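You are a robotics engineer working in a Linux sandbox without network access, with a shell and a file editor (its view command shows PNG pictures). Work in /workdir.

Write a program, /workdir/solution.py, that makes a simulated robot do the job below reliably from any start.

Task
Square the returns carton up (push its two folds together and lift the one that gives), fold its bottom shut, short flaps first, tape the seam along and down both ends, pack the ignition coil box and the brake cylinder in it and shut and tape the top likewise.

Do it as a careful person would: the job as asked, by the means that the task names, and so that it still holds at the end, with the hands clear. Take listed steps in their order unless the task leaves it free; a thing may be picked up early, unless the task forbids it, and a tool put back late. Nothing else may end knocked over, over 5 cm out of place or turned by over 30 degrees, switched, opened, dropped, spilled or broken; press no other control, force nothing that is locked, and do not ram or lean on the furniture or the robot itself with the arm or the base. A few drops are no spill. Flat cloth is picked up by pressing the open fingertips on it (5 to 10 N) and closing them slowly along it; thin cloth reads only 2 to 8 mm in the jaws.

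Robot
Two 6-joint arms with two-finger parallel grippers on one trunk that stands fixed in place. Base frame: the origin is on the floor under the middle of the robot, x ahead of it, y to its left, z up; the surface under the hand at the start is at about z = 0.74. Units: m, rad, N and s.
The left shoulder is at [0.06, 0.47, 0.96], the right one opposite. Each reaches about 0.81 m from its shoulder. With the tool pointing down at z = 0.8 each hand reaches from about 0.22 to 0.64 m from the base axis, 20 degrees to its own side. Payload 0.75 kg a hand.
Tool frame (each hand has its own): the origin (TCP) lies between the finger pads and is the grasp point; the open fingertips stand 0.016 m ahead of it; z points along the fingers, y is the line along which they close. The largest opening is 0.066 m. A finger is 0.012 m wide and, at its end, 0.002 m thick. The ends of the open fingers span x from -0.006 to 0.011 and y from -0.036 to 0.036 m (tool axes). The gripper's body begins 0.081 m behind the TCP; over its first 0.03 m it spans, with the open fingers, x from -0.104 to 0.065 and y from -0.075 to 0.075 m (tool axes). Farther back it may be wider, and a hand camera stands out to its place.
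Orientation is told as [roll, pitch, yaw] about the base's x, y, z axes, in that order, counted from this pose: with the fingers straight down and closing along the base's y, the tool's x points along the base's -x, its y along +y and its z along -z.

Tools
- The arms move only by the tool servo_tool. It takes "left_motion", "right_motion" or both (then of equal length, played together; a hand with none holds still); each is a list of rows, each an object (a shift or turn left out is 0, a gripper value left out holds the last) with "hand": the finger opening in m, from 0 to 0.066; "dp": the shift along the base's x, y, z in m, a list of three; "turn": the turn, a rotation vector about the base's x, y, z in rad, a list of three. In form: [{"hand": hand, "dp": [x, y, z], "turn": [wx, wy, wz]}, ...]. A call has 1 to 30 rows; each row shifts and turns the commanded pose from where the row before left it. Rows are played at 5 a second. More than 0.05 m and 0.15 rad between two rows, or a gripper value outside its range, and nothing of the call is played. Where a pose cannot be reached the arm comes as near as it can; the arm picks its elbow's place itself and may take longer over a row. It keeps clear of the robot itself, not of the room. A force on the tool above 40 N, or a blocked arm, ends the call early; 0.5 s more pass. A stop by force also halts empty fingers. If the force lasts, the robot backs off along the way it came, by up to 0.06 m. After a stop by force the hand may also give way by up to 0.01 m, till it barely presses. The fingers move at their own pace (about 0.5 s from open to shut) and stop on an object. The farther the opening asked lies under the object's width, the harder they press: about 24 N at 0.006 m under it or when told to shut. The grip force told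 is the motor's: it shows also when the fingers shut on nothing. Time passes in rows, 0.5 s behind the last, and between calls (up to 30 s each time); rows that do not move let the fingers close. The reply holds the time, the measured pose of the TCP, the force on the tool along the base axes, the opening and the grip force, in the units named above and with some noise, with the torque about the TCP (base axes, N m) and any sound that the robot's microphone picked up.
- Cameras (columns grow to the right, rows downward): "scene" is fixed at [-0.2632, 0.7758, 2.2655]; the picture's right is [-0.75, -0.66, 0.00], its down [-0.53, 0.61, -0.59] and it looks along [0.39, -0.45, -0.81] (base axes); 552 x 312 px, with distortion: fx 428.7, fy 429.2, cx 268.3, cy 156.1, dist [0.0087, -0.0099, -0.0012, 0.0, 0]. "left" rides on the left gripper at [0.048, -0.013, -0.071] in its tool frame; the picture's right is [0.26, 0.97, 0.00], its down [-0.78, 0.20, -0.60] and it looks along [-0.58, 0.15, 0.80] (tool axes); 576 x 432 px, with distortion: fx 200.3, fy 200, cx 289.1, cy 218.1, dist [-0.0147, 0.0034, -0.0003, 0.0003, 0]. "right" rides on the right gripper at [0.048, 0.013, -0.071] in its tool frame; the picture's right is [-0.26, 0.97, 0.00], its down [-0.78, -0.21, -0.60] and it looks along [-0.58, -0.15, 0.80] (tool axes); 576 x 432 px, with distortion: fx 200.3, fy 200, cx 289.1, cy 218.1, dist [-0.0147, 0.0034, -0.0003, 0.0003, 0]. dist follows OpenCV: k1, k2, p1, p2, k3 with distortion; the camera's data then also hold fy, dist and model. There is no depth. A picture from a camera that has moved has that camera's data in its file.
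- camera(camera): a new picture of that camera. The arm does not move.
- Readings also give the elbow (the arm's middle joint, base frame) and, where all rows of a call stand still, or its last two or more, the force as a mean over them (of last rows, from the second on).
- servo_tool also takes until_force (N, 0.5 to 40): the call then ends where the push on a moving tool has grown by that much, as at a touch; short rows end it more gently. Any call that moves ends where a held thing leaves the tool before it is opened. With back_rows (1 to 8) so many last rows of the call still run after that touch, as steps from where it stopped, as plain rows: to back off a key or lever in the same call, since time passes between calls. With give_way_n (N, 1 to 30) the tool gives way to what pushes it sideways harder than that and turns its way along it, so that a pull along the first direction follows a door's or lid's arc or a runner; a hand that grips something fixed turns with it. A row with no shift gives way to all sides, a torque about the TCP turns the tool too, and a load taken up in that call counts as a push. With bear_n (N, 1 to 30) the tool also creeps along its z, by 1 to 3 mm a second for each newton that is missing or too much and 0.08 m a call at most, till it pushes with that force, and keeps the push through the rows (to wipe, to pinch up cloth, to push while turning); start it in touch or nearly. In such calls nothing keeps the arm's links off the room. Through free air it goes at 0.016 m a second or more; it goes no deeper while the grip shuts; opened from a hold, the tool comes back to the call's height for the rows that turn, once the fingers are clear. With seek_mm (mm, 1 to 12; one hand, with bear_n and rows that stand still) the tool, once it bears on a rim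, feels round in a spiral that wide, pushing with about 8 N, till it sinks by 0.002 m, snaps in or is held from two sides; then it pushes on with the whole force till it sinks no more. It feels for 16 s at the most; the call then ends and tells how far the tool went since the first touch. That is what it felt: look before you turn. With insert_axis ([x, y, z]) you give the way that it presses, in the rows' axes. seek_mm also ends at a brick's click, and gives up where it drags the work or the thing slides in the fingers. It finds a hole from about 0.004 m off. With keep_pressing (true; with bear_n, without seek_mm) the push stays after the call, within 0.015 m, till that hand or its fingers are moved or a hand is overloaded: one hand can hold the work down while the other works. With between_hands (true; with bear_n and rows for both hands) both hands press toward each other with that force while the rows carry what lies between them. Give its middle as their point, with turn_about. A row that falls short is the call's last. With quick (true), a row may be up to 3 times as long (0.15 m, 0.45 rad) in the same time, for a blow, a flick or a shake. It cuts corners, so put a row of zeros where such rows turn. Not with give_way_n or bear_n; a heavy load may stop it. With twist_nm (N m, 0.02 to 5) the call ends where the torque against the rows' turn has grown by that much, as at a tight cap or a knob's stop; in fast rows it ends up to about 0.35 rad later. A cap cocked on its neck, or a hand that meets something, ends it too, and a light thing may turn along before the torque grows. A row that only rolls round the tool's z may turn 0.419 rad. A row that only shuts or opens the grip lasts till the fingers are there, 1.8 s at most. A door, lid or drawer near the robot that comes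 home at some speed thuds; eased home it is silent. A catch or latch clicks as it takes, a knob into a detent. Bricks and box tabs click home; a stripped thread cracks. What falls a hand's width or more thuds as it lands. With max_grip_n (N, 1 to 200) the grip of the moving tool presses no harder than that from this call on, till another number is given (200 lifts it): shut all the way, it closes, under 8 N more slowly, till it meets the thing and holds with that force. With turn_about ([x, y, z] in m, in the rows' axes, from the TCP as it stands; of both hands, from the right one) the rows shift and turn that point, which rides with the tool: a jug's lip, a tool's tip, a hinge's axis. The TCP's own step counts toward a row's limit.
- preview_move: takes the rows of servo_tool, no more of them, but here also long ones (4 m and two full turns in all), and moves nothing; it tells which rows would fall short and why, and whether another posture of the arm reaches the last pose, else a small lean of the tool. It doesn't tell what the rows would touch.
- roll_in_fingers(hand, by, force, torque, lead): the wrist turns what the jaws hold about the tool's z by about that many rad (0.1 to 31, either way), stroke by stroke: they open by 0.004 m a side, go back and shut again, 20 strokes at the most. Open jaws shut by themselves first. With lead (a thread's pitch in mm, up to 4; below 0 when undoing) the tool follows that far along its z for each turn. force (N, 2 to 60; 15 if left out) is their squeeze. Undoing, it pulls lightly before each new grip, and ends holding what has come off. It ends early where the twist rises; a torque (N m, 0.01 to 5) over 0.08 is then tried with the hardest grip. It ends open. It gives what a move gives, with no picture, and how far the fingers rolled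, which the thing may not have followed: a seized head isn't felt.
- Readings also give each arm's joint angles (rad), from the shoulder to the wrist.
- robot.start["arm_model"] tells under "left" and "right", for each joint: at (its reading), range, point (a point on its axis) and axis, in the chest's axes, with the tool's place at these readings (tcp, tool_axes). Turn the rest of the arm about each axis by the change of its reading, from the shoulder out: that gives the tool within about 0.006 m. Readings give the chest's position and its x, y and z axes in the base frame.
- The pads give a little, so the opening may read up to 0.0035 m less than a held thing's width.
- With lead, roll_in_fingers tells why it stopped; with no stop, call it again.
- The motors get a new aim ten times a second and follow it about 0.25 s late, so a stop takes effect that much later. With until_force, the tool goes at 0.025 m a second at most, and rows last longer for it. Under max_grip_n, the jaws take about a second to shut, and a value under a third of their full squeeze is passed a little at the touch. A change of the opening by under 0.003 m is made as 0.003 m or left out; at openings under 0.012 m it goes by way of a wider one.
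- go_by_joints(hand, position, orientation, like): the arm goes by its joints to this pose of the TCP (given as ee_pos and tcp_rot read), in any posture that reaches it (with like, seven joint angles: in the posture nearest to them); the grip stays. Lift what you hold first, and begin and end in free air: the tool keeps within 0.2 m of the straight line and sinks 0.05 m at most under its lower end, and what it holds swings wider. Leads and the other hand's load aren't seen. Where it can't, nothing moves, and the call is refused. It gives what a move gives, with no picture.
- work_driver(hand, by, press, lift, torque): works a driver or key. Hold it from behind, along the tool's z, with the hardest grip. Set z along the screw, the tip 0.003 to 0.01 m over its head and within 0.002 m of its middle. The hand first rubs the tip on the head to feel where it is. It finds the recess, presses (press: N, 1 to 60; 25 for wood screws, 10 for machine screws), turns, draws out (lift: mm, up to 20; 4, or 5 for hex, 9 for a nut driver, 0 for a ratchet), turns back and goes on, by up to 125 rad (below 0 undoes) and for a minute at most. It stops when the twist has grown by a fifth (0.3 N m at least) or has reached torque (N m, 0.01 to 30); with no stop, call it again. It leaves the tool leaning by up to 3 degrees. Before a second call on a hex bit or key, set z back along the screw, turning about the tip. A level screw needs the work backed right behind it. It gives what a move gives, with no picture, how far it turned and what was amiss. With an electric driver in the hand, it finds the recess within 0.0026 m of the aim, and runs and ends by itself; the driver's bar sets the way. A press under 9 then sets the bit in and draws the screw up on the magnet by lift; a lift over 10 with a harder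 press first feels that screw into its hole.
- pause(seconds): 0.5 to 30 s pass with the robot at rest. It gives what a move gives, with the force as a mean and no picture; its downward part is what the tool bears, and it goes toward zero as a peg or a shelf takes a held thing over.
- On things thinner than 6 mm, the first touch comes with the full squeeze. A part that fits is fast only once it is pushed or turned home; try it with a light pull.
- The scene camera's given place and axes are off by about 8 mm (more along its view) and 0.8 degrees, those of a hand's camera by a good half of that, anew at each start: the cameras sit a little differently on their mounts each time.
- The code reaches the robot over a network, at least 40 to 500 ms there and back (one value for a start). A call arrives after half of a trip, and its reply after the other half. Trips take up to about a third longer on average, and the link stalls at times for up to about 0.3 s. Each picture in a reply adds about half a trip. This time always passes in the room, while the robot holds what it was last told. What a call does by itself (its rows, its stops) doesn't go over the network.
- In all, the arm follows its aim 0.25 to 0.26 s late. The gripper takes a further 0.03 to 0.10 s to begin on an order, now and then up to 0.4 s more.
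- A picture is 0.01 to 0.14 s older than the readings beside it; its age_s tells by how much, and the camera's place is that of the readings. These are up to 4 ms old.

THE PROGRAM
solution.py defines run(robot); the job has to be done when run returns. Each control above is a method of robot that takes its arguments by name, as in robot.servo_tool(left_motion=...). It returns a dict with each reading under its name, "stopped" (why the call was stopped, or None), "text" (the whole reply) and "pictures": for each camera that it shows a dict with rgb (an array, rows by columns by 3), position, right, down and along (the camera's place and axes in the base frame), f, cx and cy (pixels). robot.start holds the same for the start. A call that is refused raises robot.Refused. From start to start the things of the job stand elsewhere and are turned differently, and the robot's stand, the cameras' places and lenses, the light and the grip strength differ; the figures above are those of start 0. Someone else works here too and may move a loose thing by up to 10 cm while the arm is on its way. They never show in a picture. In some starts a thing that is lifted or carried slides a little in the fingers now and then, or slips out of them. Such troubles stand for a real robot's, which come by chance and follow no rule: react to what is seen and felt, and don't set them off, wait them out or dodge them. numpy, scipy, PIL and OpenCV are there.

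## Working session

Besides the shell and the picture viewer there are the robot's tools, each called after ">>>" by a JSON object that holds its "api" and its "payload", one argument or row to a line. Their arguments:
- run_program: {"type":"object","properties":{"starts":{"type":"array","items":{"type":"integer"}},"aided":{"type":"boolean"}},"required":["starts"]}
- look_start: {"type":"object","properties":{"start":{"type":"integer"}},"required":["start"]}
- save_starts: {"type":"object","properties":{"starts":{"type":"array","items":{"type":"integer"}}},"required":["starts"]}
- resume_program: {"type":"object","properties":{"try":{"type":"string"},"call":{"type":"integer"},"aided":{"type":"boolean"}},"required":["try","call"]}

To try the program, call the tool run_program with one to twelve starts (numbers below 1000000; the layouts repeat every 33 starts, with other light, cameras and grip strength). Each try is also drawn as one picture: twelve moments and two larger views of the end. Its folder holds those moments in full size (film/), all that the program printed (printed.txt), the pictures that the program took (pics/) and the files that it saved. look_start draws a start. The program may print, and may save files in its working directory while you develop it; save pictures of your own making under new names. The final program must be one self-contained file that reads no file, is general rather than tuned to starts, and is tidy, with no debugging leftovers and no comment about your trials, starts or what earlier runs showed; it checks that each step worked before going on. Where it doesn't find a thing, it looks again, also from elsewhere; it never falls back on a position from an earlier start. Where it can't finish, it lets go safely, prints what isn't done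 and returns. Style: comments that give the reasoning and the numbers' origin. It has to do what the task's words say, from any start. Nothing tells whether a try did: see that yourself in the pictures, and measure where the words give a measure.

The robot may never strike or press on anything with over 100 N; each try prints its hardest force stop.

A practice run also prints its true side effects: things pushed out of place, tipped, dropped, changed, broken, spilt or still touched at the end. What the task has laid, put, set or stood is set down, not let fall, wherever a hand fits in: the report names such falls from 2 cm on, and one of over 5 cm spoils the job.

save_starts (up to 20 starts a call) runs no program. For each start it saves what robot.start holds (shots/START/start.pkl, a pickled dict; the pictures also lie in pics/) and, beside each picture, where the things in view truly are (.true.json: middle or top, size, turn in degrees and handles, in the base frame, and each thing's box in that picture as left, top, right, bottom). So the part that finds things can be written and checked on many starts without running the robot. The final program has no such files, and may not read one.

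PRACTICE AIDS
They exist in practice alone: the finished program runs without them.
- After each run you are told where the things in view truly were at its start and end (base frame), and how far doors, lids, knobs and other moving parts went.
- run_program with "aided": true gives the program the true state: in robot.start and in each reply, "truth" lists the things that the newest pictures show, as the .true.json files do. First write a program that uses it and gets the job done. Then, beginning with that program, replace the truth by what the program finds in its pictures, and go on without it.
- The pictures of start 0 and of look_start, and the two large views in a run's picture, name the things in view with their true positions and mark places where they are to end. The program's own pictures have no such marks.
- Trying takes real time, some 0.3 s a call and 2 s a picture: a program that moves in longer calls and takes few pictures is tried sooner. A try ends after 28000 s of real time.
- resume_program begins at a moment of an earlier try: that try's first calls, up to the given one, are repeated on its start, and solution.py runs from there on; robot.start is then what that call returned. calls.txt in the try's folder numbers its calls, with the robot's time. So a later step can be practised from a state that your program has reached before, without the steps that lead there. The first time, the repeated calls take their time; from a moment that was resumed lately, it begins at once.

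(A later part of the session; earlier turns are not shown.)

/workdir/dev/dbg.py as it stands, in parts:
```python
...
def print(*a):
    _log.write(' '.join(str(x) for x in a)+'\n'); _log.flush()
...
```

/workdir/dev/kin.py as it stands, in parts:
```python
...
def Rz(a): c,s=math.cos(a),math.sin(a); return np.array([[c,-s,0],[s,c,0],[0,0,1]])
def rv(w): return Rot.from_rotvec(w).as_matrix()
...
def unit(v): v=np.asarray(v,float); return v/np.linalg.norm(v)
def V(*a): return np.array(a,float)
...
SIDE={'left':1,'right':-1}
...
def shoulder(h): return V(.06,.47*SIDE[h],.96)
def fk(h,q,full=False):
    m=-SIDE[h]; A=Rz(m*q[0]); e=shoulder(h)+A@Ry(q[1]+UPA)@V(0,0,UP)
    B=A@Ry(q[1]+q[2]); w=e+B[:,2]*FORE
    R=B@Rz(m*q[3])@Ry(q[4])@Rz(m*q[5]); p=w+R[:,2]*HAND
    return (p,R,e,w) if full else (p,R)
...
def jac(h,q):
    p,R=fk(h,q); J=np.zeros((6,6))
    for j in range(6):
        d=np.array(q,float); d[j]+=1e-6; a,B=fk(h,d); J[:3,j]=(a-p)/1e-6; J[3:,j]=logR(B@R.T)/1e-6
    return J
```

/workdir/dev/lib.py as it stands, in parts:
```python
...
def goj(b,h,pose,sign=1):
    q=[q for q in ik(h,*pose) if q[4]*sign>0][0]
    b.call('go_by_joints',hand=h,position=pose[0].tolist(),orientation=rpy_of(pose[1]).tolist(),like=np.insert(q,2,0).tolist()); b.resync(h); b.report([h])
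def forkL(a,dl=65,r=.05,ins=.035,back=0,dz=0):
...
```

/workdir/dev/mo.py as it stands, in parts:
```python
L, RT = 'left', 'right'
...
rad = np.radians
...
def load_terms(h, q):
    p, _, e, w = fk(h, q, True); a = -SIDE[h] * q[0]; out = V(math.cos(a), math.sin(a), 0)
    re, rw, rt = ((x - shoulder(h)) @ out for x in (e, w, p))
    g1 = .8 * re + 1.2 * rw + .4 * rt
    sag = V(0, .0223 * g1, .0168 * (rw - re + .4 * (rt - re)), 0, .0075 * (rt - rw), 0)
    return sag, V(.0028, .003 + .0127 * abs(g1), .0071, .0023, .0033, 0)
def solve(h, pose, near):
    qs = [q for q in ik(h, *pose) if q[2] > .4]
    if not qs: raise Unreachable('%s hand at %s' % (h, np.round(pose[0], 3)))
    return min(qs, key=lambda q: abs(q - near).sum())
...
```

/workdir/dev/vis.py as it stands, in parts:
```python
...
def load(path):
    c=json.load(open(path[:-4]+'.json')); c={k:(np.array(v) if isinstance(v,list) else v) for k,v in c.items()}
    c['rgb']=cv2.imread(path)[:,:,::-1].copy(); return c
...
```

View /workdir/start0/pics/000_scene.png

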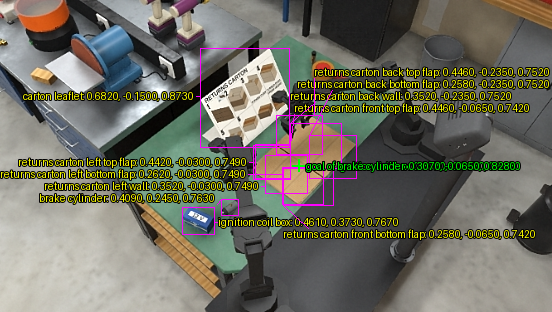

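```bash
cd /workdir/dev; cat > eye.py <<'EOF'
TABLE = .74
LONG, SHORT, BOARD, FLAP, HALF = .24, .17, .004, .085, .0505
MOUNT = {h: (V(.048, -.013 * s, -.071), np.array([[.2553 * s, -.776, -.5768], [.9668, .2043 * s, .1531 * s], [0, -.5969, .8024]])) for h, s in SIDE.items()}
class View:
    """A picture with its lens; its pose is (place, axes right/down/along)."""
    def __init__(s, pic):
        s.rgb = pic['rgb']; s.h, s.w = s.rgb.shape[:2]
        s.pose = V(*pic['position']), np.column_stack([pic['right'], pic['down'], pic['along']])
        s.f, s.c = V(pic['f'], pic.get('fy', pic['f'])), V(pic['cx'], pic['cy'])
        s.dist = V(*pic.get('dist', [0] * 5))
        r, g, b = np.log(cv2.GaussianBlur(s.rgb.astype(np.float32), (0, 0), .8) + 4).transpose(2, 0, 1)
        s.red, s.yellow, s.light = r - g, g - b, (r + g + b) / 3
        s.card = np.clip((s.red + .3) / .5, 0, 1) * np.clip((s.red + s.yellow + .05) / .5, 0, 1)
        s.blocks = []
    def pixels(s, P, pose=None):
        p, R = pose or s.pose; d = (P - p) @ R; z = np.maximum(d[..., 2], 1e-3)
        x, y = d[..., 0] / z, d[..., 1] / z; k1, k2, p1, p2, k3 = s.dist
        r = np.minimum(x * x + y * y, 5); g = 1 + r * (k1 + r * (k2 + r * k3))
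        return np.stack([x * g + 2 * p1 * x * y + p2 * (r + 2 * x * x), y * g + p1 * (r + 2 * y * y) + 2 * p2 * x * y], -1) * s.f + s.c
    def rays(s, uv, pose=None):
        n = cv2.undistortPoints(((uv - s.c) / s.f).reshape(-1, 1, 2), np.eye(3), s.dist).reshape(uv.shape)
        d = np.concatenate([n, np.ones_like(n[..., :1])], -1) @ (pose or s.pose)[1].T
        return d / np.linalg.norm(d, axis=-1, keepdims=True)
    def inside(s, uv, margin=3): return ((uv > margin) & (uv < V(s.w, s.h) - 1 - margin)).all(-1)
def sample(image, uv):
    return map_coordinates(image, [uv[..., 1], uv[..., 0]], order=1, mode='nearest')
def cast(origin, rays, boxes):
    """Distance to the first of the boxes along each ray, and the outward normal there."""
    C, R, H = boxes
    o = np.einsum('bi,bij->bj', origin - C, R); d = np.einsum('ni,bij->nbj', rays, R); d = np.where(abs(d) < 1e-9, 1e-9, d)
    near = -o / d - H / abs(d); t = near.max(2)
    t = np.where((t < (-o / d + H / abs(d)).min(2)) & (t > 0), t, np.inf)
    i = np.arange(len(rays)); b = t.argmin(1); axis = near[i, b].argmax(1)
    return t[i, b], -R[b, :, axis] * np.sign(d[i, b, axis])[:, None]
def stack(boxes): return tuple(np.array(x) for x in zip(*boxes))
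def boards(p, R, shear, flaps):
    """The carton's 12 boards as (middle, axes, half sizes). Its own frame: x from bottom to top, y along the
    front wall to the left, z inward; origin on the front wall's inner face. flaps[end][wall], walls in the order
    front, right, back, left."""
    A, B = V(0, LONG / 2, 0), V(0, -LONG / 2, 0); rise = SHORT * V(0, -math.cos(shear), math.sin(shear))
    corners, out = [A, B, B + rise, A + rise], []
    for i in range(4):
        a, b = corners[i], corners[(i + 1) % 4]; half = np.linalg.norm(b - a) / 2; e = unit(b - a)
        n = V(0, -e[2], e[1]); mid = (a + b) / 2 + n * BOARD / 2; X = V(1, 0, 0)
        out.append((mid, np.column_stack([X, e, n]), V(HALF, half, BOARD / 2)))
        for end, sign in enumerate((-1, 1)):
            u = sign * X * math.cos(flaps[end][i]) - n * math.sin(flaps[end][i])
            hinge = mid + sign * X * (.047 if i % 2 else .051)
            out.append((hinge + u * FLAP / 2, np.column_stack([u, e, np.cross(u, e)]), V(FLAP / 2, half - (.003 if i % 2 else .001), BOARD / 2)))
    C, A, H = stack(out)
    return p + C @ R.T, R @ A, H
def edge_points(H, gap=.011):
    """Points along the long edges of each box: its index, the place in it (as shares of the half sizes), and the edge's axis."""
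    out = []
    for b, h in enumerate(H):
        for axis in np.flatnonzero(h > .005):
            n = max(2, int(2 * h[axis] / gap))
            for t in (np.arange(n) + .5) / n * 2 - 1:
                for s1, s2 in ((1, 1), (1, -1), (-1, 1), (-1, -1)):
                    out.append((b, np.roll([t, s1, s2], axis), axis))
    return stack(out)
def place(boxes, b, share):
    C, R, H = boxes
    return C[b] + np.einsum('nij,nj->ni', R[b], share * H[b])
def outline(view, pose, boxes, points):
    """The edge points that should show: which ones, their outward normals in the picture, and whether the background is behind them."""
    b, share, axis = points; P = place(boxes, b, share); eye = pose[0]; R = boxes[1][b]; i = np.arange(len(b))
    faces = [R[i, :, (axis + k) % 3] * share[i, (axis + k) % 3, None] for k in (1, 2)]
    facing = [((eye - P) * f).sum(1) > 0 for f in faces]
    uv = view.pixels(P, pose)
    k = np.flatnonzero((facing[0] != facing[1]) & view.inside(uv, 5) & ((P - eye) @ pose[1][:, 2] > .03))
    P, uv = P[k], uv[k]
    along = view.pixels(P + 1e-3 * R[k, :, axis[k]], pose) - uv
    n = along[:, ::-1] * V(1, -1) / np.linalg.norm(along, axis=1, keepdims=True)
    out = np.where(facing[0][k, None], faces[0][k], faces[1][k]) * 0 + faces[0][k] + faces[1][k]
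    n *= np.sign(((view.pixels(P + 1e-4 * out, pose) - uv) * n).sum(1))[:, None]
    depth = np.linalg.norm(P - eye, axis=1)
    seen = cast(eye, (P - eye) / depth[:, None], boxes)[0] > depth - .0015
    hits = {step: cast(eye, view.rays(uv + step * n, pose), boxes) for step in (-4, 1, 4)}
    free = np.isinf(hits[1][0]) & np.isinf(hits[4][0])
    crease = np.isfinite(hits[-4][0]) & np.isfinite(hits[1][0]) & np.isfinite(hits[4][0]) & ((hits[-4][1] * hits[4][1]).sum(1) < .8)
    keep = seen & (free | crease)
    if view.blocks:
        for step in (-5, 5): keep &= cast(eye, view.rays(uv + step * n, pose), stack(view.blocks))[0] > np.where(free & (step > 0), 9, depth + .01)
    return k[keep], n[keep], free[keep]
def find_edges(view, uv, n, free, reach):
    """How far out along each normal the edge really lies, and how well it shows (0: not at all)."""
    steps = np.arange(-reach - 3, reach + 3.1); line = uv[:, None] + steps[:, None] * n[:, None]
    side = V(-1, 1) * n[:, None, ::-1]
    card, light = (sum(sample(image, line + k * side) for k in (-2, 0, 2)) / 3 for image in (view.card, view.light))
    fall = (card[:, :-6] + card[:, 1:-5] + 2 * card[:, 2:-4] - 2 * card[:, 4:-2] - card[:, 5:-1] - card[:, 6:]) / 4
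    turn = abs(light[:, 2:-4] - light[:, 4:-2]) * 4 * (np.minimum(card[:, :-6], card[:, 6:]) > .5)
    score = np.where(free[:, None], fall, np.minimum(turn, .5 + .1 * turn))
    j = np.clip((score * (1 - .3 * (steps[3:-3] / reach) ** 2)).argmax(1), 1, score.shape[1] - 2); i = np.arange(len(j))
    a, m, c = score[i, j - 1], score[i, j], score[i, j + 1]
    good = (m >= np.maximum(a, c)) & (m > .18)
    return steps[3:-3][j] + np.where(good, .5 * (a - c) / np.minimum(a - 2 * m + c, -1e-6), 0), good * np.minimum(2 * m, 1) * np.where(free, 1, .5)
def track(views, scene, x0, spread, reaches=(24, 16, 10, 6, 4, 3, 3), draw=None):
    """Fits scene(x) -> (boxes, the views' poses) to the edges in the views; x0 is trusted to within spread."""
    x = np.array(x0, float); points = edge_points(scene(x)[0][2])
    for reach in reaches:
        boxes, poses = scene(x); found = []
        for view, pose in zip(views, poses):
            k, n, free = outline(view, pose, boxes, points)
            if reach > 6: k, n, free = k[free], n[free], free[free]
            uv = view.pixels(place(boxes, points[0][k], points[1][k]), pose)
            off, weight = find_edges(view, uv, n, free, reach)
            found.append((k, n, uv + off[:, None] * n, weight))
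        def misses(x):
            boxes, poses = scene(x)
            return np.concatenate([((v.pixels(place(boxes, points[0][k], points[1][k]), pose) - uv) * n).sum(1) for v, pose, (k, n, uv, _) in zip(views, poses, found)])
        weight = np.concatenate([f[3] for f in found]); e0 = misses(x)
        J = np.column_stack([(misses(x + 1e-3 * step) - e0) / 1e-3 for step in np.diag(spread)]); dx = np.zeros(len(x))
        for scale in np.geomspace(reach / 2, max(.7, reach / 8), 5):
            e = e0 + J @ dx; w = weight / (1 + (e / scale) ** 2) ** 2 / (4 + scale ** 2)
            info = J.T @ (w[:, None] * J) + np.eye(len(x))
            dx = -np.linalg.solve(info, J.T @ (w * e0) + (x - x0) / spread)
        x = x + dx * spread
    good = (abs(misses(x)) < 1.5) & (weight > 0)
    if draw is not None: draw.append((found, good, scene(x), points, misses(x)))
    return x, np.sqrt(np.diag(np.linalg.inv(info))) * spread, good.sum(), good.mean() if len(good) else 0
def gripper_blocks(h, p, R, width, margin=0):
    """Boxes that hold the gripper, for knowing what it hides."""
    out = [((0, 0, -.096), (.024, .077, .017)), ((-.035, 0, -.14), (.07, .035, .06)), ((.05, -.013 * SIDE[h], -.092), (.017, .017, .02))]
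    if not margin: out = out[:1]
    for s in (1, -1):
        for z, dz, dx, dy in ((.008, .010, .011, .005), (-.010, .010, .017, .009), (-.030, .011, .025, .013), (-.06, .02, .03, .016)):
            out.append(((0, s * (width / 2 + dy - .003), z), (dx, dy, dz)))
    return [(p + R @ V(*c), R, V(*half) + margin) for c, half in out]
EOF
cat > env.py <<'EOF'
from kin import *
from scipy.ndimage import map_coordinates
import pickle, json, glob, time
np.set_printoptions(suppress=True,precision=4,linewidth=200)
exec(open('/workdir/dev/mo.py').read()); exec(open('/workdir/dev/eye.py').read())
def show(view,dr,i=0,scale=2):
    found,good,(boxes,poses),points,e=dr
    im=cv2.resize(view.rgb[:,:,::-1],None,fx=scale,fy=scale,interpolation=cv2.INTER_CUBIC)
    o=sum(len(f[0]) for f in found[:i]); k,n,uv,w=found[i]
    m=view.pixels(place(boxes,points[0][k],points[1][k]),poses[i])
    for j in range(len(k)):
        cv2.circle(im,tuple(int(round(t)) for t in (m[j]+.5)*scale-.5),max(1,int(scale)),(0,255,0) if good[o+j] else (0,0,255) if w[j]>0 else (255,0,255),-1)
    return im
def sheet(ims,cols,name='a'):
    ims=list(ims)
    while len(ims)%cols: ims.append(np.zeros_like(ims[0]))
    cv2.imwrite('/workdir/view/%s.png'%name,np.vstack([np.hstack(ims[i:i+cols]) for i in range(0,len(ims),cols)]))
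EOF
cat > a.py <<'EOF'
from env import *
out={}
for st in (0,22,29):
    D=pickle.load(open('../runs/059_start%d/data.pkl'%st,'rb')); ims=[]; t0=time.time()
    for e in D:
        v=View(e['pic']); h=e['h']; p,R=e['pose']; T=e['truth']['returns carton']
        Rc=Rz(rad(T['yaw']+90)); c=V(*T['centre'][:2],.744)
        bx=boards(c,Rc,rad(2),np.zeros((2,4)))
        v.blocks=gripper_blocks(h,p,R,.066)
        def scene(x):
            Q=rv(x[3:]); return bx,[(p+x[:3]+Q@(v.pose[0]-p),Q@v.pose[1])]
        dr=[]
        x,sd,n,fr=track([v],scene,np.zeros(6),V(.01,.01,.01,.07,.07,.07),reaches=(32,24,16,10,6,4,3,3),draw=dr)
        e['x'],e['sd'],e['n'],e['fr']=x,sd,n,fr; ims.append(show(v,dr[0],scale=1))
        if st==0: print(h[0],np.round(e['q'],2),np.round(x[:3]*1000,1),np.round(np.degrees(x[3:]),1),'sd',np.round(sd[:3].max()*1000,1),np.round(np.degrees(sd[3:].max()),2),n,round(fr,2))
        del e['pic']
    out[st]=D; print(time.time()-t0)
    if st==0: sheet(ims[::8],3)
pickle.dump(out,open('cal.pkl','wb'))
EOF
python3 a.py
```

```text
l [ 1.16  0.38  1.73 -0.73  0.46 -2.42] [ 6.5 11.1 -7.9] [0.3 1.6 1.1] sd 3.1 0.69 66 0.89
l [0.78 0.38 1.33 0.74 1.23 2.45] [-0.4  0.5  0.2] [-1.3  0.7 -0.2] sd 8.5 1.46 66 0.85
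l [0.68 0.26 1.94 1.4  0.66 2.45] [0.3 7.1 0.2] [-1.6  0.1  0.8] sd 4.5 0.91 94 0.98
l [ 1.02  0.41  1.48 -0.1   0.58 -0.88] [ 0.5 -0.5  0.2] [-0.4  0.9  0.2] sd 9.5 1.21 47 0.98
l [1.13 0.56 1.32 0.14 0.67 0.1 ] [ 7.3 -3.3  0.4] [-0.4  0.6  0.1] sd 5.3 1.14 59 0.89
l [0.92 0.43 1.62 0.64 0.52 1.13] [ 2.5  6.4 -3.4] [-0.8 -1.2  0.7] sd 5.5 1.32 75 0.89
l [1.28 0.13 2.04 0.01 0.33 2.22] [7.3 5.5 0.3] [1.  0.4 0.9] sd 8.5 1.62 55 0.86
l [1.16 0.19 1.84 0.32 0.37 2.01] [7.1 2.2 1.4] [1.1 0.4 0.8] sd 6.6 1.33 81 0.9
l [ 1.31  0.47  0.97 -0.44  1.41  0.47] [ 2.3  0.1 -5. ] [ 0.5  0.9 -0.5] sd 7.9 1.43 62 0.83
l [1.18 0.2  1.91 0.19 0.35 0.66] [14.1  6.2  1.1] [-0.6  1.4  0.6] sd 4.5 0.68 83 0.94
l [ 1.31  0.09  1.79 -0.34  0.8  -2.17] [0.3 2.7 0.3] [1.4 1.7 0.5] sd 8.2 1.21 60 0.87
l [1.12 0.15 1.99 0.07 0.35 2.  ] [ 6.1  6.7 -6.2] [0.4 0.  1.3] sd 6.5 1.83 54 0.96
l [ 1.09  0.12  2.16  1.14  0.25 -1.58] [ 7.1 -3.9  4.3] [-0.6  0.8  0.9] sd 7.8 0.83 80 0.98
l [0.58 0.38 1.93 1.45 0.7  2.56] [1.4 5.5 1.5] [-1.6  0.1  1. ] sd 3.2 0.79 102 0.97
l [0.94 0.34 1.64 0.45 0.68 1.86] [ 0.3  6.3 -3.8] [-0.4 -0.4  0.5] sd 7.9 1.82 67 1.0
l [ 1.15  0.62  0.9  -0.22  1.12  1.91] [ 3.2  9.4 -4.6] [ 0.2  0.3 -0.5] sd 8.3 1.54 62 0.98
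l [ 1.18  0.23  1.43 -0.2   0.92  2.08] [ 4.5  7.4 -6.1] [0.5 0.7 0.1] sd 7.3 1.37 80 0.96
l [1.07 0.5  1.3  0.06 0.85 1.62] [ 4.7 10.5 -3.9] [-0.8  0.2 -0.2] sd 4.8 1.09 71 0.91
l [ 1.28  0.13  1.96 -0.46  0.48  1.06] [11.3  2.7  0.7] [0.2 1.2 0.9] sd 4.4 0.62 80 0.9
l [0.69 0.45 1.59 0.94 0.9  1.62] [ 0.4  5.7 -1. ] [-1.6 -0.5  0.6] sd 8.0 1.91 66 0.84
l [0.98 0.63 1.13 0.17 1.11 0.79] [3.4 0.8 2.5] [-0.6  0.6  0.1] sd 5.8 1.4 33 0.77
l [0.68 0.28 1.61 1.11 0.82 0.01] [4.3 1.3 4.8] [-1.5 -0.6  0.9] sd 7.8 1.12 50 0.94
r [ 0.63 -0.12  1.86  0.16  1.16  1.07] [-2.2  3.3  4. ] [ 2.7  0.9 -0.5] sd 6.8 1.24 83 0.95
r [-0.02 -0.38  2.49  0.78  1.03  0.54] [0.1 5.  4. ] [ 1.5 -1.5 -1.5] sd 7.2 1.77 72 0.89
r [ 1.47 -0.13  2.38 -0.9   0.82 -1.97] [0.  2.7 2.6] [ 1.7  2.4 -0.9] sd 4.6 0.9 77 0.95
r [ 0.43 -0.13  1.84  0.2   1.39 -2.4 ] [ 1.9 -0.8  0. ] [ 2.7 -0.3 -0.8] sd 5.8 1.0 87 0.93
r [ 0.87  0.16  1.74  0.03  0.93 -1.7 ] [ 1.4 -0.6  0.9] [ 2.5  0.7 -1. ] sd 4.4 0.89 71 1.0
r [ 0.37  0.4   1.16  0.27  1.89 -0.38] [-1.2 -3.  -1.1] [ 2.3  0.7 -0.6] sd 8.2 1.48 89 0.87
r [ 0.79  0.28  1.63  0.2   1.25 -0.44] [-4.1  0.8  2. ] [ 2.4  0.9 -1. ] sd 5.7 1.29 63 1.0
r [ 1.04 -0.31  2.47 -0.46  0.55  0.58] [-7.7  1.1 -0.6] [ 2.   1.1 -1.3] sd 2.9 0.54 66 0.9
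r [ 1.05  0.12  1.85 -0.21  1.02  2.34] [-5.4  3.7 -0.7] [ 2.4  0.9 -0.7] sd 5.1 1.22 56 0.9
r [0.52 0.21 1.52 0.26 1.52 1.62] [-1.4  3.5  1. ] [ 2.8  0.5 -0.9] sd 7.4 1.43 61 0.98
r [ 1.35  0.15  1.75 -0.65  1.46  1.1 ] [-4.8  2.9 -3.9] [ 1.2  2.7 -1.3] sd 8.0 1.12 47 0.98
r [ 0.32 -0.07  2.24  0.53  0.81  1.77] [2.6 5.6 4.3] [ 1.9 -1.1 -1.5] sd 6.6 1.6 54 0.89
r [-0.03  0.12  2.1   0.74  1.29  2.47] [ 5.  -0.6 -2.3] [ 2.  -1.4 -2.1] sd 6.9 0.82 61 0.95
r [ 0.1   0.08  2.16  0.72  1.06 -0.52] [-0.4  1.4  1.1] [ 1.7 -0.8 -1.5] sd 5.6 0.88 55 0.93
r [ 0.9   0.14  1.68 -0.17  1.03  1.86] [-1.9  2.4  1.2] [ 2.2  1.6 -0.7] sd 8.6 1.66 67 0.91
r [ 0.61 -0.05  2.4   1.03  0.31  0.14] [ 1.1 -0.5  2.4] [ 2.1  0.1 -1.3] sd 8.6 1.66 45 0.98
r [ 0.55 -0.37  2.23  0.41  1.05  2.21] [4.3 3.5 5.5] [ 2.8  0.4 -0.9] sd 5.6 1.09 64 0.97
r [-0.12 -0.27  2.42  1.08  1.1   2.31] [ 5.3 -7.   3.1] [ 1.6 -1.9 -1.6] sd 6.3 1.17 102 0.9
r [-0.09 -0.23  2.19  0.81  1.1  -2.23] [ 2.4 -0.1 -0.7] [ 1.5 -1.3 -1.5] sd 7.4 1.3 72 0.99
r [ 0.45  0.08  2.3   1.43  0.52 -0.11] [ 2.6 -1.9  3.3] [ 1.9 -0.1 -1.4] sd 7.6 1.48 55 0.98
r [ 0.98 -0.33  2.28 -0.27  0.52  1.27] [-3.8  1.   2.5] [ 2.5  1.5 -0.6] sd 7.5 1.13 49 0.96
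r [ 1.12 -0.06  1.68 -0.1   1.42  0.89] [-7.1  1.2  3.7] [ 2.3  2.1 -0.2] sd 7.4 1.0 94 0.99
3.5168895721435547
3.2273592948913574
3.7525339126586914
```

View /workdir/view/a.png

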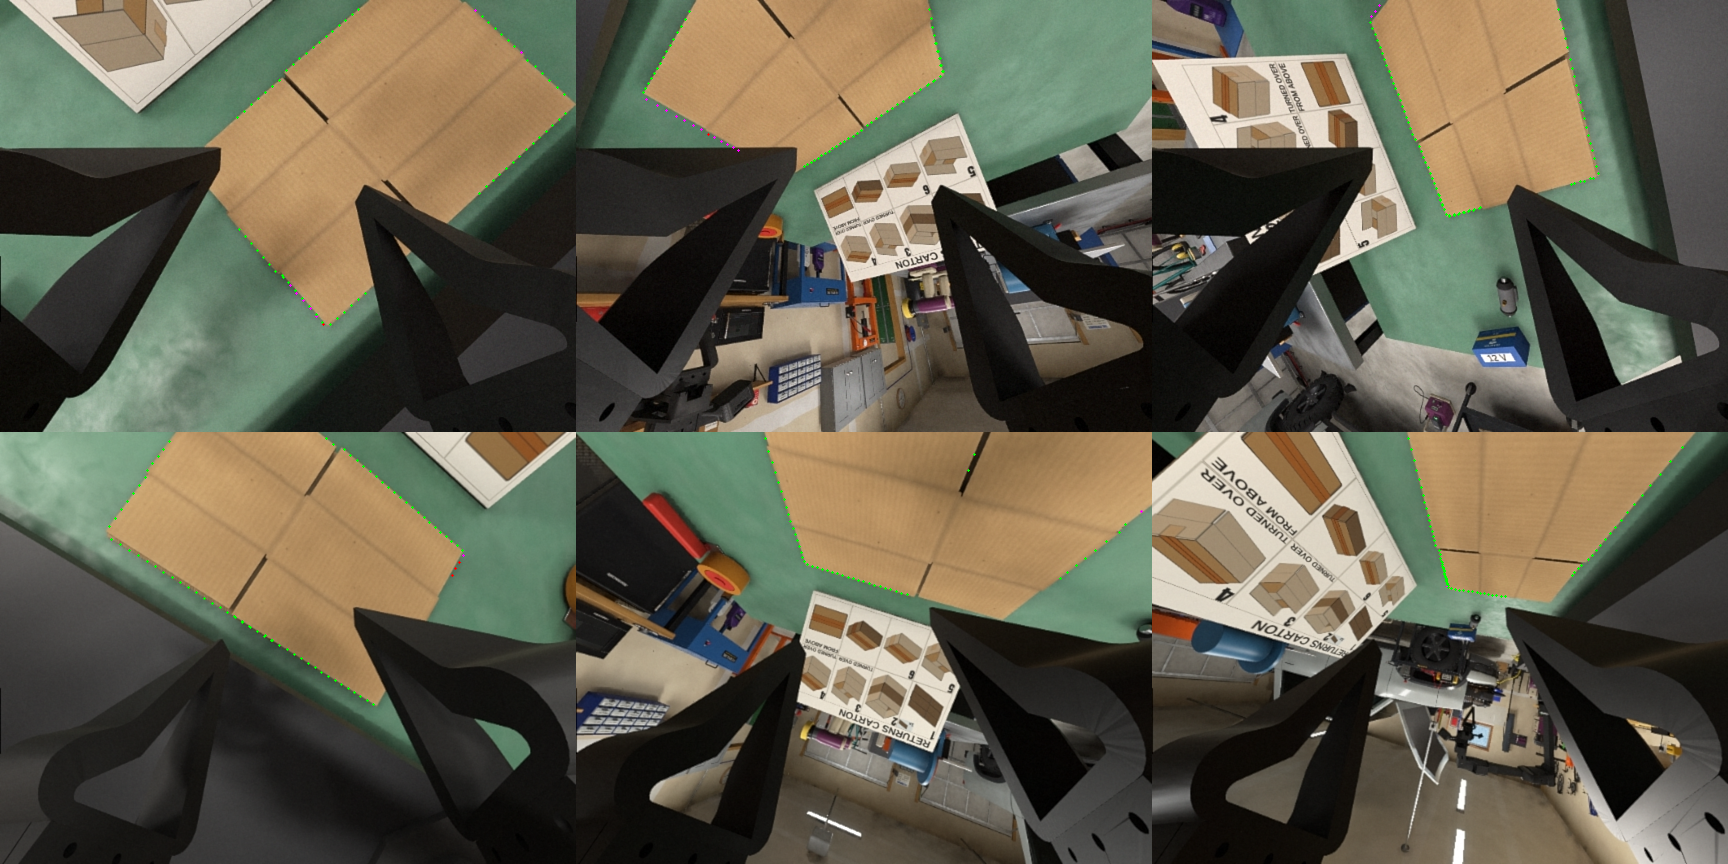

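```bash
cd /workdir/dev; cat > a.py <<'EOF'
from env import *
out={}
for st in (0,22,29):
    D=pickle.load(open('../runs/059_start%d/data.pkl'%st,'rb'))
    for e in D:
        v=View(e['pic']); h=e['h']; p,R=e['pose']; T=e['truth']['returns carton']
        Rc=Rz(rad(T['yaw']+90)); c=V(*T['centre'][:2],.744)
        bx=boards(c,Rc,rad(2),np.zeros((2,4)))
        v.blocks=gripper_blocks(h,p,R,.066)
        def scene(x):
            Q=rv(x[3:]); return bx,[(p+x[:3]+Q@(v.pose[0]-p),Q@v.pose[1])]
        dr=[]
        x,sd,n,fr=track([v],scene,np.zeros(6),V(.01,.01,.01,.07,.07,.07),reaches=(32,24,16,10,6,4,3,3),draw=dr)
        found,good,_,pts,_=dr[0]; k,nn,uv,w=found[0]
        e.update(x=x,sd=sd,n=n,fr=fr,P=place(bx,pts[0][k],pts[1][k])[good],nn=nn[good],uv=uv[good])
        v.rgb=v.red=v.yellow=v.light=v.card=None; e['v']=v
        del e['pic']
    out[st]=D
pickle.dump(out,open('cal.pkl','wb'))
EOF
python3 a.py; cat > c.py <<'EOF'
from env import *
from scipy.optimize import least_squares
out=pickle.load(open('cal.pkl','rb'))
def grav(h,q):
    p,R,e,w=fk(h,q,True); J=jac(h,q)
    g=load_terms(h,q)[0]/V(1,.0223,.0168,1,.0075,1)
    t=J[:3].T@V(0,0,-1)
    g[3]=t[3]; return g
for st,D in out.items():
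  for h in SIDE:
    E=[e for e in D if e['h']==h and e['fr']>.7 and e['n']>25]
    for e in E:
        e['g']=grav(h,e['q']); p,R=e['pose']; e['m']=R.T@(e['v'].pose[0]-p),R.T@e['v'].pose[1]; e['dir']=np.sign(e['q']-e['q0'])
    for name,use in [('off',[0]),('off+mount',[0,1]),('+flex',[0,1,2]),('+dir',[0,1,2,3]),('+base',[0,1,2,4]),('+sgn',[0,1,2,5]),('+gain',[0,1,2,6])]:
        sp=np.array([[.05]*6,[.005]*3+[.01]*3,[.1]*6,[.02]*6,[.01]*3+[.02]*3,[.02]*6,[.02]*6])
        def res(z):
            X=np.zeros((7,6)); X[use]=z.reshape(-1,6)*sp[use]; r=[z*.5]
            for e in E:
                p,R=fk(h,e['q']+X[0]+X[2]*e['g']+X[3]*e['dir']+X[5]*np.tanh(e['g']*50)+X[6]*e['q'])
                Q=rv(X[4,3:]); p=shoulder(h)+X[4,:3]+Q@(p-shoulder(h)); R=Q@R
                pose=p+R@(e['m'][0]+X[1,:3]),R@rv(X[1,3:])@e['m'][1]
                r.append(((e['v'].pixels(e['P'],pose)-e['uv'])*e['nn']).sum(1)*.3)
            return np.concatenate(r)
        s=least_squares(res,np.zeros(6*len(use)),loss='soft_l1'); X=s.x.reshape(-1,6)*sp[use]
        print(st,h,len(E),name,'rms %.2f'%np.sqrt(np.mean((s.fun[len(s.x):]/.3)**2)),*(np.round(x*1000).astype(int) for x in X))
EOF
python3 c.py
```

```text
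0 left 22 off rms 3.32 [-20  -6   7  26   8 -30]
0 left 22 off+mount rms 0.81 [-18 -10  11  36   5 -25] [-8  0  3  2  2  1]
0 left 22 +flex rms 0.79 [-18 -14  18  36   4 -26] [-8  0  3  2  2  1] [  0   4 -15  -3   5   0]
0 left 22 +dir rms 0.75 [-19 -19  24  36   5 -26] [-8  0  3  1  1  1] [  0   9 -27   0  -3   0] [ 1  0  0  1  0 -2]
0 left 22 +base rms 0.67 [-13  -8  15  36   6 -26] [-7  1  1  2 -1  1] [ 0  3 -5 -4 -8  0] [  4   1  -5 -12   2   2]
0 left 22 +sgn rms 0.79 [-18 -12  15  36 -12 -26] [-8  0  3  2  2  1] [  0   4 -15   1   1   0] [ 0 -2  2  0 17  0]
0 left 22 +gain rms 0.73 [-16 -41  31  37  -6 -26] [-8  1  1  2  1  1] [  0  58 -68  -7  54   0] [ -3 -34   3   1   8  -1]
0 right 22 off rms 2.80 [ -4   1  -3  38 -11   1]
0 right 22 off+mount rms 1.12 [ -2  -6   3  35 -16   3] [ 5  3 -1  3  2  1]
0 right 22 +flex rms 0.91 [ -2 -11 -10  34 -15   3] [6 2 0 2 0 0] [  0   7  35  38 -32   0]
0 right 22 +dir rms 0.84 [ -2 -21  -1  34 -16   2] [5 2 0 1 1 1] [  0  16  20  45 -11   0] [ 0 -2  0  0  1 -1]
0 right 22 +base rms 0.61 [ -8 -10 -10  33  -5  -2] [ 6  3 -1  5 -2 -1] [  0   2  -4 -12 -34   0] [-4 -1 -6  3  7 -1]
0 right 22 +sgn rms 0.89 [ -2  -9 -10  34 -15   4] [5 2 0 2 0 0] [ 0  7 38 47 -1  0] [ 0 -1 -2  0 -2  0]
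0 right 22 +gain rms 0.82 [-10 -14 -20  33 -11   4] [ 5  2  2  2 -1  0] [  0   3  27  27 -16   0] [11 11  6 -4  3  0]
22 left 22 off rms 4.46 [  2 -28  13   2   9  40]
22 left 22 off+mount rms 0.69 [ -4 -10   6  10   1  27] [ 5 -2 -9 -4 13 -2]
22 left 22 +flex rms 0.66 [-4 -4  6 10  5 28] [ 5 -2 -9 -4 12 -2] [  0  -5  -4  23 -27   0]
22 left 22 +dir rms 0.65 [-4 -6  5 10  5 28] [ 5 -2 -9 -3 12 -2] [  0  -4  -2  22 -26   0] [ 0  0  0 -1  0  0]
22 left 22 +base rms 0.59 [-4  5 -3  9  5 27] [ 6 -2 -8 -4 10 -1] [  0  -8   2  24 -20   0] [ 0  3 -1 -7  4  1]
22 left 22 +sgn rms 0.65 [-4 -4  4 10 10 28] [ 5 -2 -9 -4 13 -2] [  0  -6   0  46 -27   0] [ 0 -1  1 -2 -5  0]
22 left 22 +gain rms 0.65 [-6  0  1 10  7 28] [ 5 -2 -8 -4 12 -2] [  0 -16   9   2 -33   0] [ 2  8  0 -2 -2  0]
22 right 22 off rms 5.12 [ -8  19 -18   3  24  90]
22 right 22 off+mount rms 0.76 [-8  0 -4 13 20 97] [-7  2  6 -1 -9  2]
22 right 22 +flex rms 0.72 [ -8   7 -18  13  21  97] [ -7   2   6  -1 -10   1] [  0  -5  27   2 -24   0]
22 right 22 +dir rms 0.68 [ -8  12 -23  13  20  97] [ -7   2   5  -1 -10   2] [  0  -8  38 -19 -39   0] [-1  0  0 -1  0 -1]
22 right 22 +base rms 0.56 [  0  -4  -5  13  18 102] [-7  2  4  0 -8  2] [  0   3  25  -5 -32   0] [ 6 -1  1  2  4  0]
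22 right 22 +sgn rms 0.72 [ -8   7 -16  13  22  97] [ -7   2   5  -1 -10   1] [  0  -5  26  14 -23   0] [ 0  1 -2 -1  0  0]
22 right 22 +gain rms 0.65 [ -4   7 -26  13  28  98] [-7  2  4  0 -8  2] [  0   6  45 -46 -73   0] [ -5 -11  -1  -6  -5   0]
29 left 21 off rms 1.26 [-1  7 -7 10  3  4]
29 left 21 off+mount rms 0.77 [-4  3 -5 18  3 -5] [ 2  0  2 -7 -5  0]
29 left 21 +flex rms 0.73 [ -4 -10  12  18   4  -5] [ 2  0  4 -7 -6 -1] [  0   8 -29  27  -8   0]
29 left 21 +dir rms 0.70 [ -4 -10   8  17   6  -5] [ 2  0  4 -7 -4 -1] [  0   8 -19  39 -26   0] [0 0 1 1 0 1]
29 left 21 +base rms 0.59 [ 5  1 12 16 -4  3] [ 2  0  6 -7 -7 -1] [  0   7 -43  15  50   0] [ 5  7 -3 -8 -8 -1]
29 left 21 +sgn rms 0.72 [-4 -8 11 18  4 -5] [ 2  0  4 -7 -6 -1] [  0   8 -32   9  -7   0] [ 0 -1  2  1  0  0]
29 left 21 +gain rms 0.65 [-14 -27 -37  16  -6  -2] [ 2 -1  4 -8 -6  0] [ 0 21 14 20 43  0] [ 9 13 18  1 14  0]
29 right 22 off rms 2.77 [-12 -16   4  15  -6  15]
29 right 22 off+mount rms 0.93 [-8  0  0 18 -8 19] [-3 -1 -5 -3 -7  1]
29 right 22 +flex rms 0.80 [-9 -7 14 18 -9 19] [-4  0 -6 -1 -7  1] [  0  13 -32  -2   0   0]
29 right 22 +dir rms 0.77 [-9 -5 16 18 -9 20] [-3  0 -5  0 -7  1] [  0   9 -36   6   4   0] [ 1  0 -2  1 -2  1]
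29 right 22 +base rms 0.67 [-11  16   1  18 -11  18] [-5  0 -4 -2 -3  1] [  0   4 -12  15  -3   0] [ -6   1   0   0 -18  -2]
29 right 22 +sgn rms 0.79 [-9 -6 12 18 -8 20] [-3  0 -5 -1 -7  1] [  0  13 -32  -1  33   0] [ 0 -1  2  0 -2  0]
29 right 22 +gain rms 0.74 [ -9   7  32  18 -24  17] [-3  0 -7 -1 -9  0] [  0  -4 -63 150  29   0] [ 0  6 -1 33  7  3]
```

```bash
cd /workdir/dev
cat > c.py <<'EOF'
from env import *
from scipy.optimize import least_squares
out=pickle.load(open('cal.pkl','rb'))
for st,D in out.items():
  for h in SIDE:
    E=[e for e in D if e['h']==h]
    for e in E:
        e['tau']=jac(h,e['q']).T@np.r_[e['F'],e['T']]; e['g']=load_terms(h,e['q'])[0]
    def res(z,pr=False):
        r=[]
        for e in E:
            qc=solve(h,(e['sent'][0]+z[:3],e['sent'][1]@rv(z[3:6])),e['q'])
            if pr: print(np.round((e['q']-qc)*1000),np.round(e['tau'],2),np.round(e['g']*1000))
            r.append(e['q']-qc-z[6:12]*e['tau']-z[12:18]*e['g'])
        return np.array(r)
    s=least_squares(lambda z:res(z).ravel(),np.zeros(18))
    print(st,h,np.round(s.x*1000,1),'rms',np.round(res(s.x).std(0)*1000,1))
    if st==0 and h==RT: res(s.x,True)
EOF
python3 c.py
```

```text
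0 left [    0.3    -0.4    -1.7    -4.7     3.      1.5     0.5     6.1     4.5     7.3    -2.9    51.7 20322.    447.9  1347.3     0.   3720.8     0. ] rms [ 2.6 12.5  4.5  4.1  4.   4.8]
0 right [   0.4    0.1   -3.8    5.3    3.2   -0.7   -2.4    4.8    3.6    0.7   -1.3   80.6 4666.   499.3 1489.1    0.  1798.8    0. ] rms [2.7 9.  3.7 6.6 3.4 5.1]
[ 6. 21.  3. -7.  1.  1.] [-0.04  0.14 -1.94  0.03 -1.28 -0.05] [ 0. 12.  7.  0.  0.  0.]
[  6.  10.  -4. -12.   6.  10.] [-0.8   0.13 -1.78  0.22 -1.06 -0.03] [0. 6. 6. 0. 0. 0.]
[-1.  4. 10. 10.  2. -2.] [-0.33  0.12  1.3   0.41  0.77  0.07] [ 0. 10.  6.  0.  0.  0.]
[ 2. 11. 19. -6. -6.  3.] [ 0.26  1.17  1.32 -0.09  0.03  0.03] [ 0. 12.  7.  0.  0.  0.]
[ 1. -4. 23. -1.  3. -5.] [0.44 0.78 2.39 0.19 1.44 0.01] [ 0. 16.  7.  0.  0.  0.]
[ 1.  1. 17. -4. -2. -1.] [ 0.57  0.63  2.85 -0.27  1.78 -0.  ] [ 0. 19.  7.  0. -0.  0.]
[ 4. 23.  7. -2.  1.  2.] [-0.36  0.24 -2.3   0.14 -1.61  0.05] [ 0. 18.  7.  0. -0.  0.]
[ 2. 13.  1.  9.  2. -9.] [ 0.4   0.07 -1.76 -0.15 -0.86 -0.05] [0. 8. 6. 0. 1. 0.]
[ 5. -1. 21.  2. -5. -2.] [-0.29  0.25  1.97  0.11  1.11 -0.01] [ 0. 15.  7.  0.  0.  0.]
[-2.  5. 15. -4. -4.  1.] [ 0.66  0.23  2.06 -0.09  1.23 -0.02] [ 0. 17.  7.  0. -0.  0.]
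[ 1. 23.  0.  6.  5.  4.] [ 0.88  0.3  -2.14 -0.31 -1.46  0.03] [ 0. 15.  6.  0. -0.  0.]
[-3. 16.  4. -4.  8. -9.] [-0.6  -0.11 -2.17  0.07 -1.21 -0.08] [ 0. 11.  6.  0.  0.  0.]
[-1. -0. 16. -5. -0. -8.] [ 0.76 -0.13  1.83 -0.55  1.04 -0.05] [ 0. 13.  5.  0. -0.  0.]
[ 0. 19. -2. -6.  3. 11.] [-0.96  0.38 -1.49  0.2  -1.06  0.06] [ 0. 13.  5.  0. -0.  0.]
[ 3.  5. 13. -1.  1.  2.] [-0.61  0.63  2.59  0.04  1.46  0.03] [ 0. 16.  7.  0.  0.  0.]
[  5.  20.   7.  13.  -2. -12.] [-0.42  0.39 -1.43  0.05 -0.55 -0.06] [ 0. 11.  6.  0.  1.  0.]
[ 2. 12. 21.  1. -5. -3.] [-0.11  1.2   0.97 -0.16 -0.32  0.03] [0. 8. 7. 0. 0. 0.]
[ -4.  -6.   7. -11.  -2.  -8.] [ 0.15 -0.75 -0.97  0.35  0.08 -0.09] [0. 8. 6. 0. 0. 0.]
[-4. -0. 15. -9.  4.  2.] [ 0.26  0.11  1.42 -0.36  0.72  0.04] [ 0. 10.  7.  0.  0.  0.]
[-1. -0.  3. -8.  5. -3.] [ 0.03 -0.69 -0.7   0.03  0.19 -0.11] [ 0. 13.  6.  0.  1.  0.]
[ 4. 14. 17. -3.  0. 10.] [-0.56  1.48  1.17 -0.    0.15  0.07] [0. 9. 7. 0. 1. 0.]
[ 4. -0. 19. -1. -1. 10.] [-0.62  0.49  2.31 -0.25  1.18  0.03] [ 0. 13.  7.  0.  0.  0.]
22 left [   -1.4     1.9    -0.7     2.      2.3     2.     -0.8     8.8     3.1     5.      0.8    -4.9 20113.9  1144.7    -5.9     0.   3006.      0. ] rms [ 3.8 12.1  5.4  5.   4.2  5.1]
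22 right [    1.5     1.9    -2.9     1.4     3.1     1.7     1.5     5.2     4.     11.2    -1.     -4.3 19179.     -5.2  1645.3     0.  13281.3     0. ] rms [4.1 6.6 4.2 6.3 4.3 5.3]
29 left [    0.8    -0.5    -1.7     2.3     1.7     1.     -1.8    12.      2.6     4.4    -0.3    21.2 -4202.8   612.2   953.9    -0.   3539.8     0. ] rms [ 2.9 10.4  5.3  4.7  3.2  3.7]
29 right [    0.9     1.3    -2.6     3.9     5.      1.      3.5    -0.9     4.9     3.4    -2.5   -31.  23600.8   373.2  1690.4     0.   8407.6     0. ] rms [4.  9.3 5.6 5.1 5.  5.8]
```

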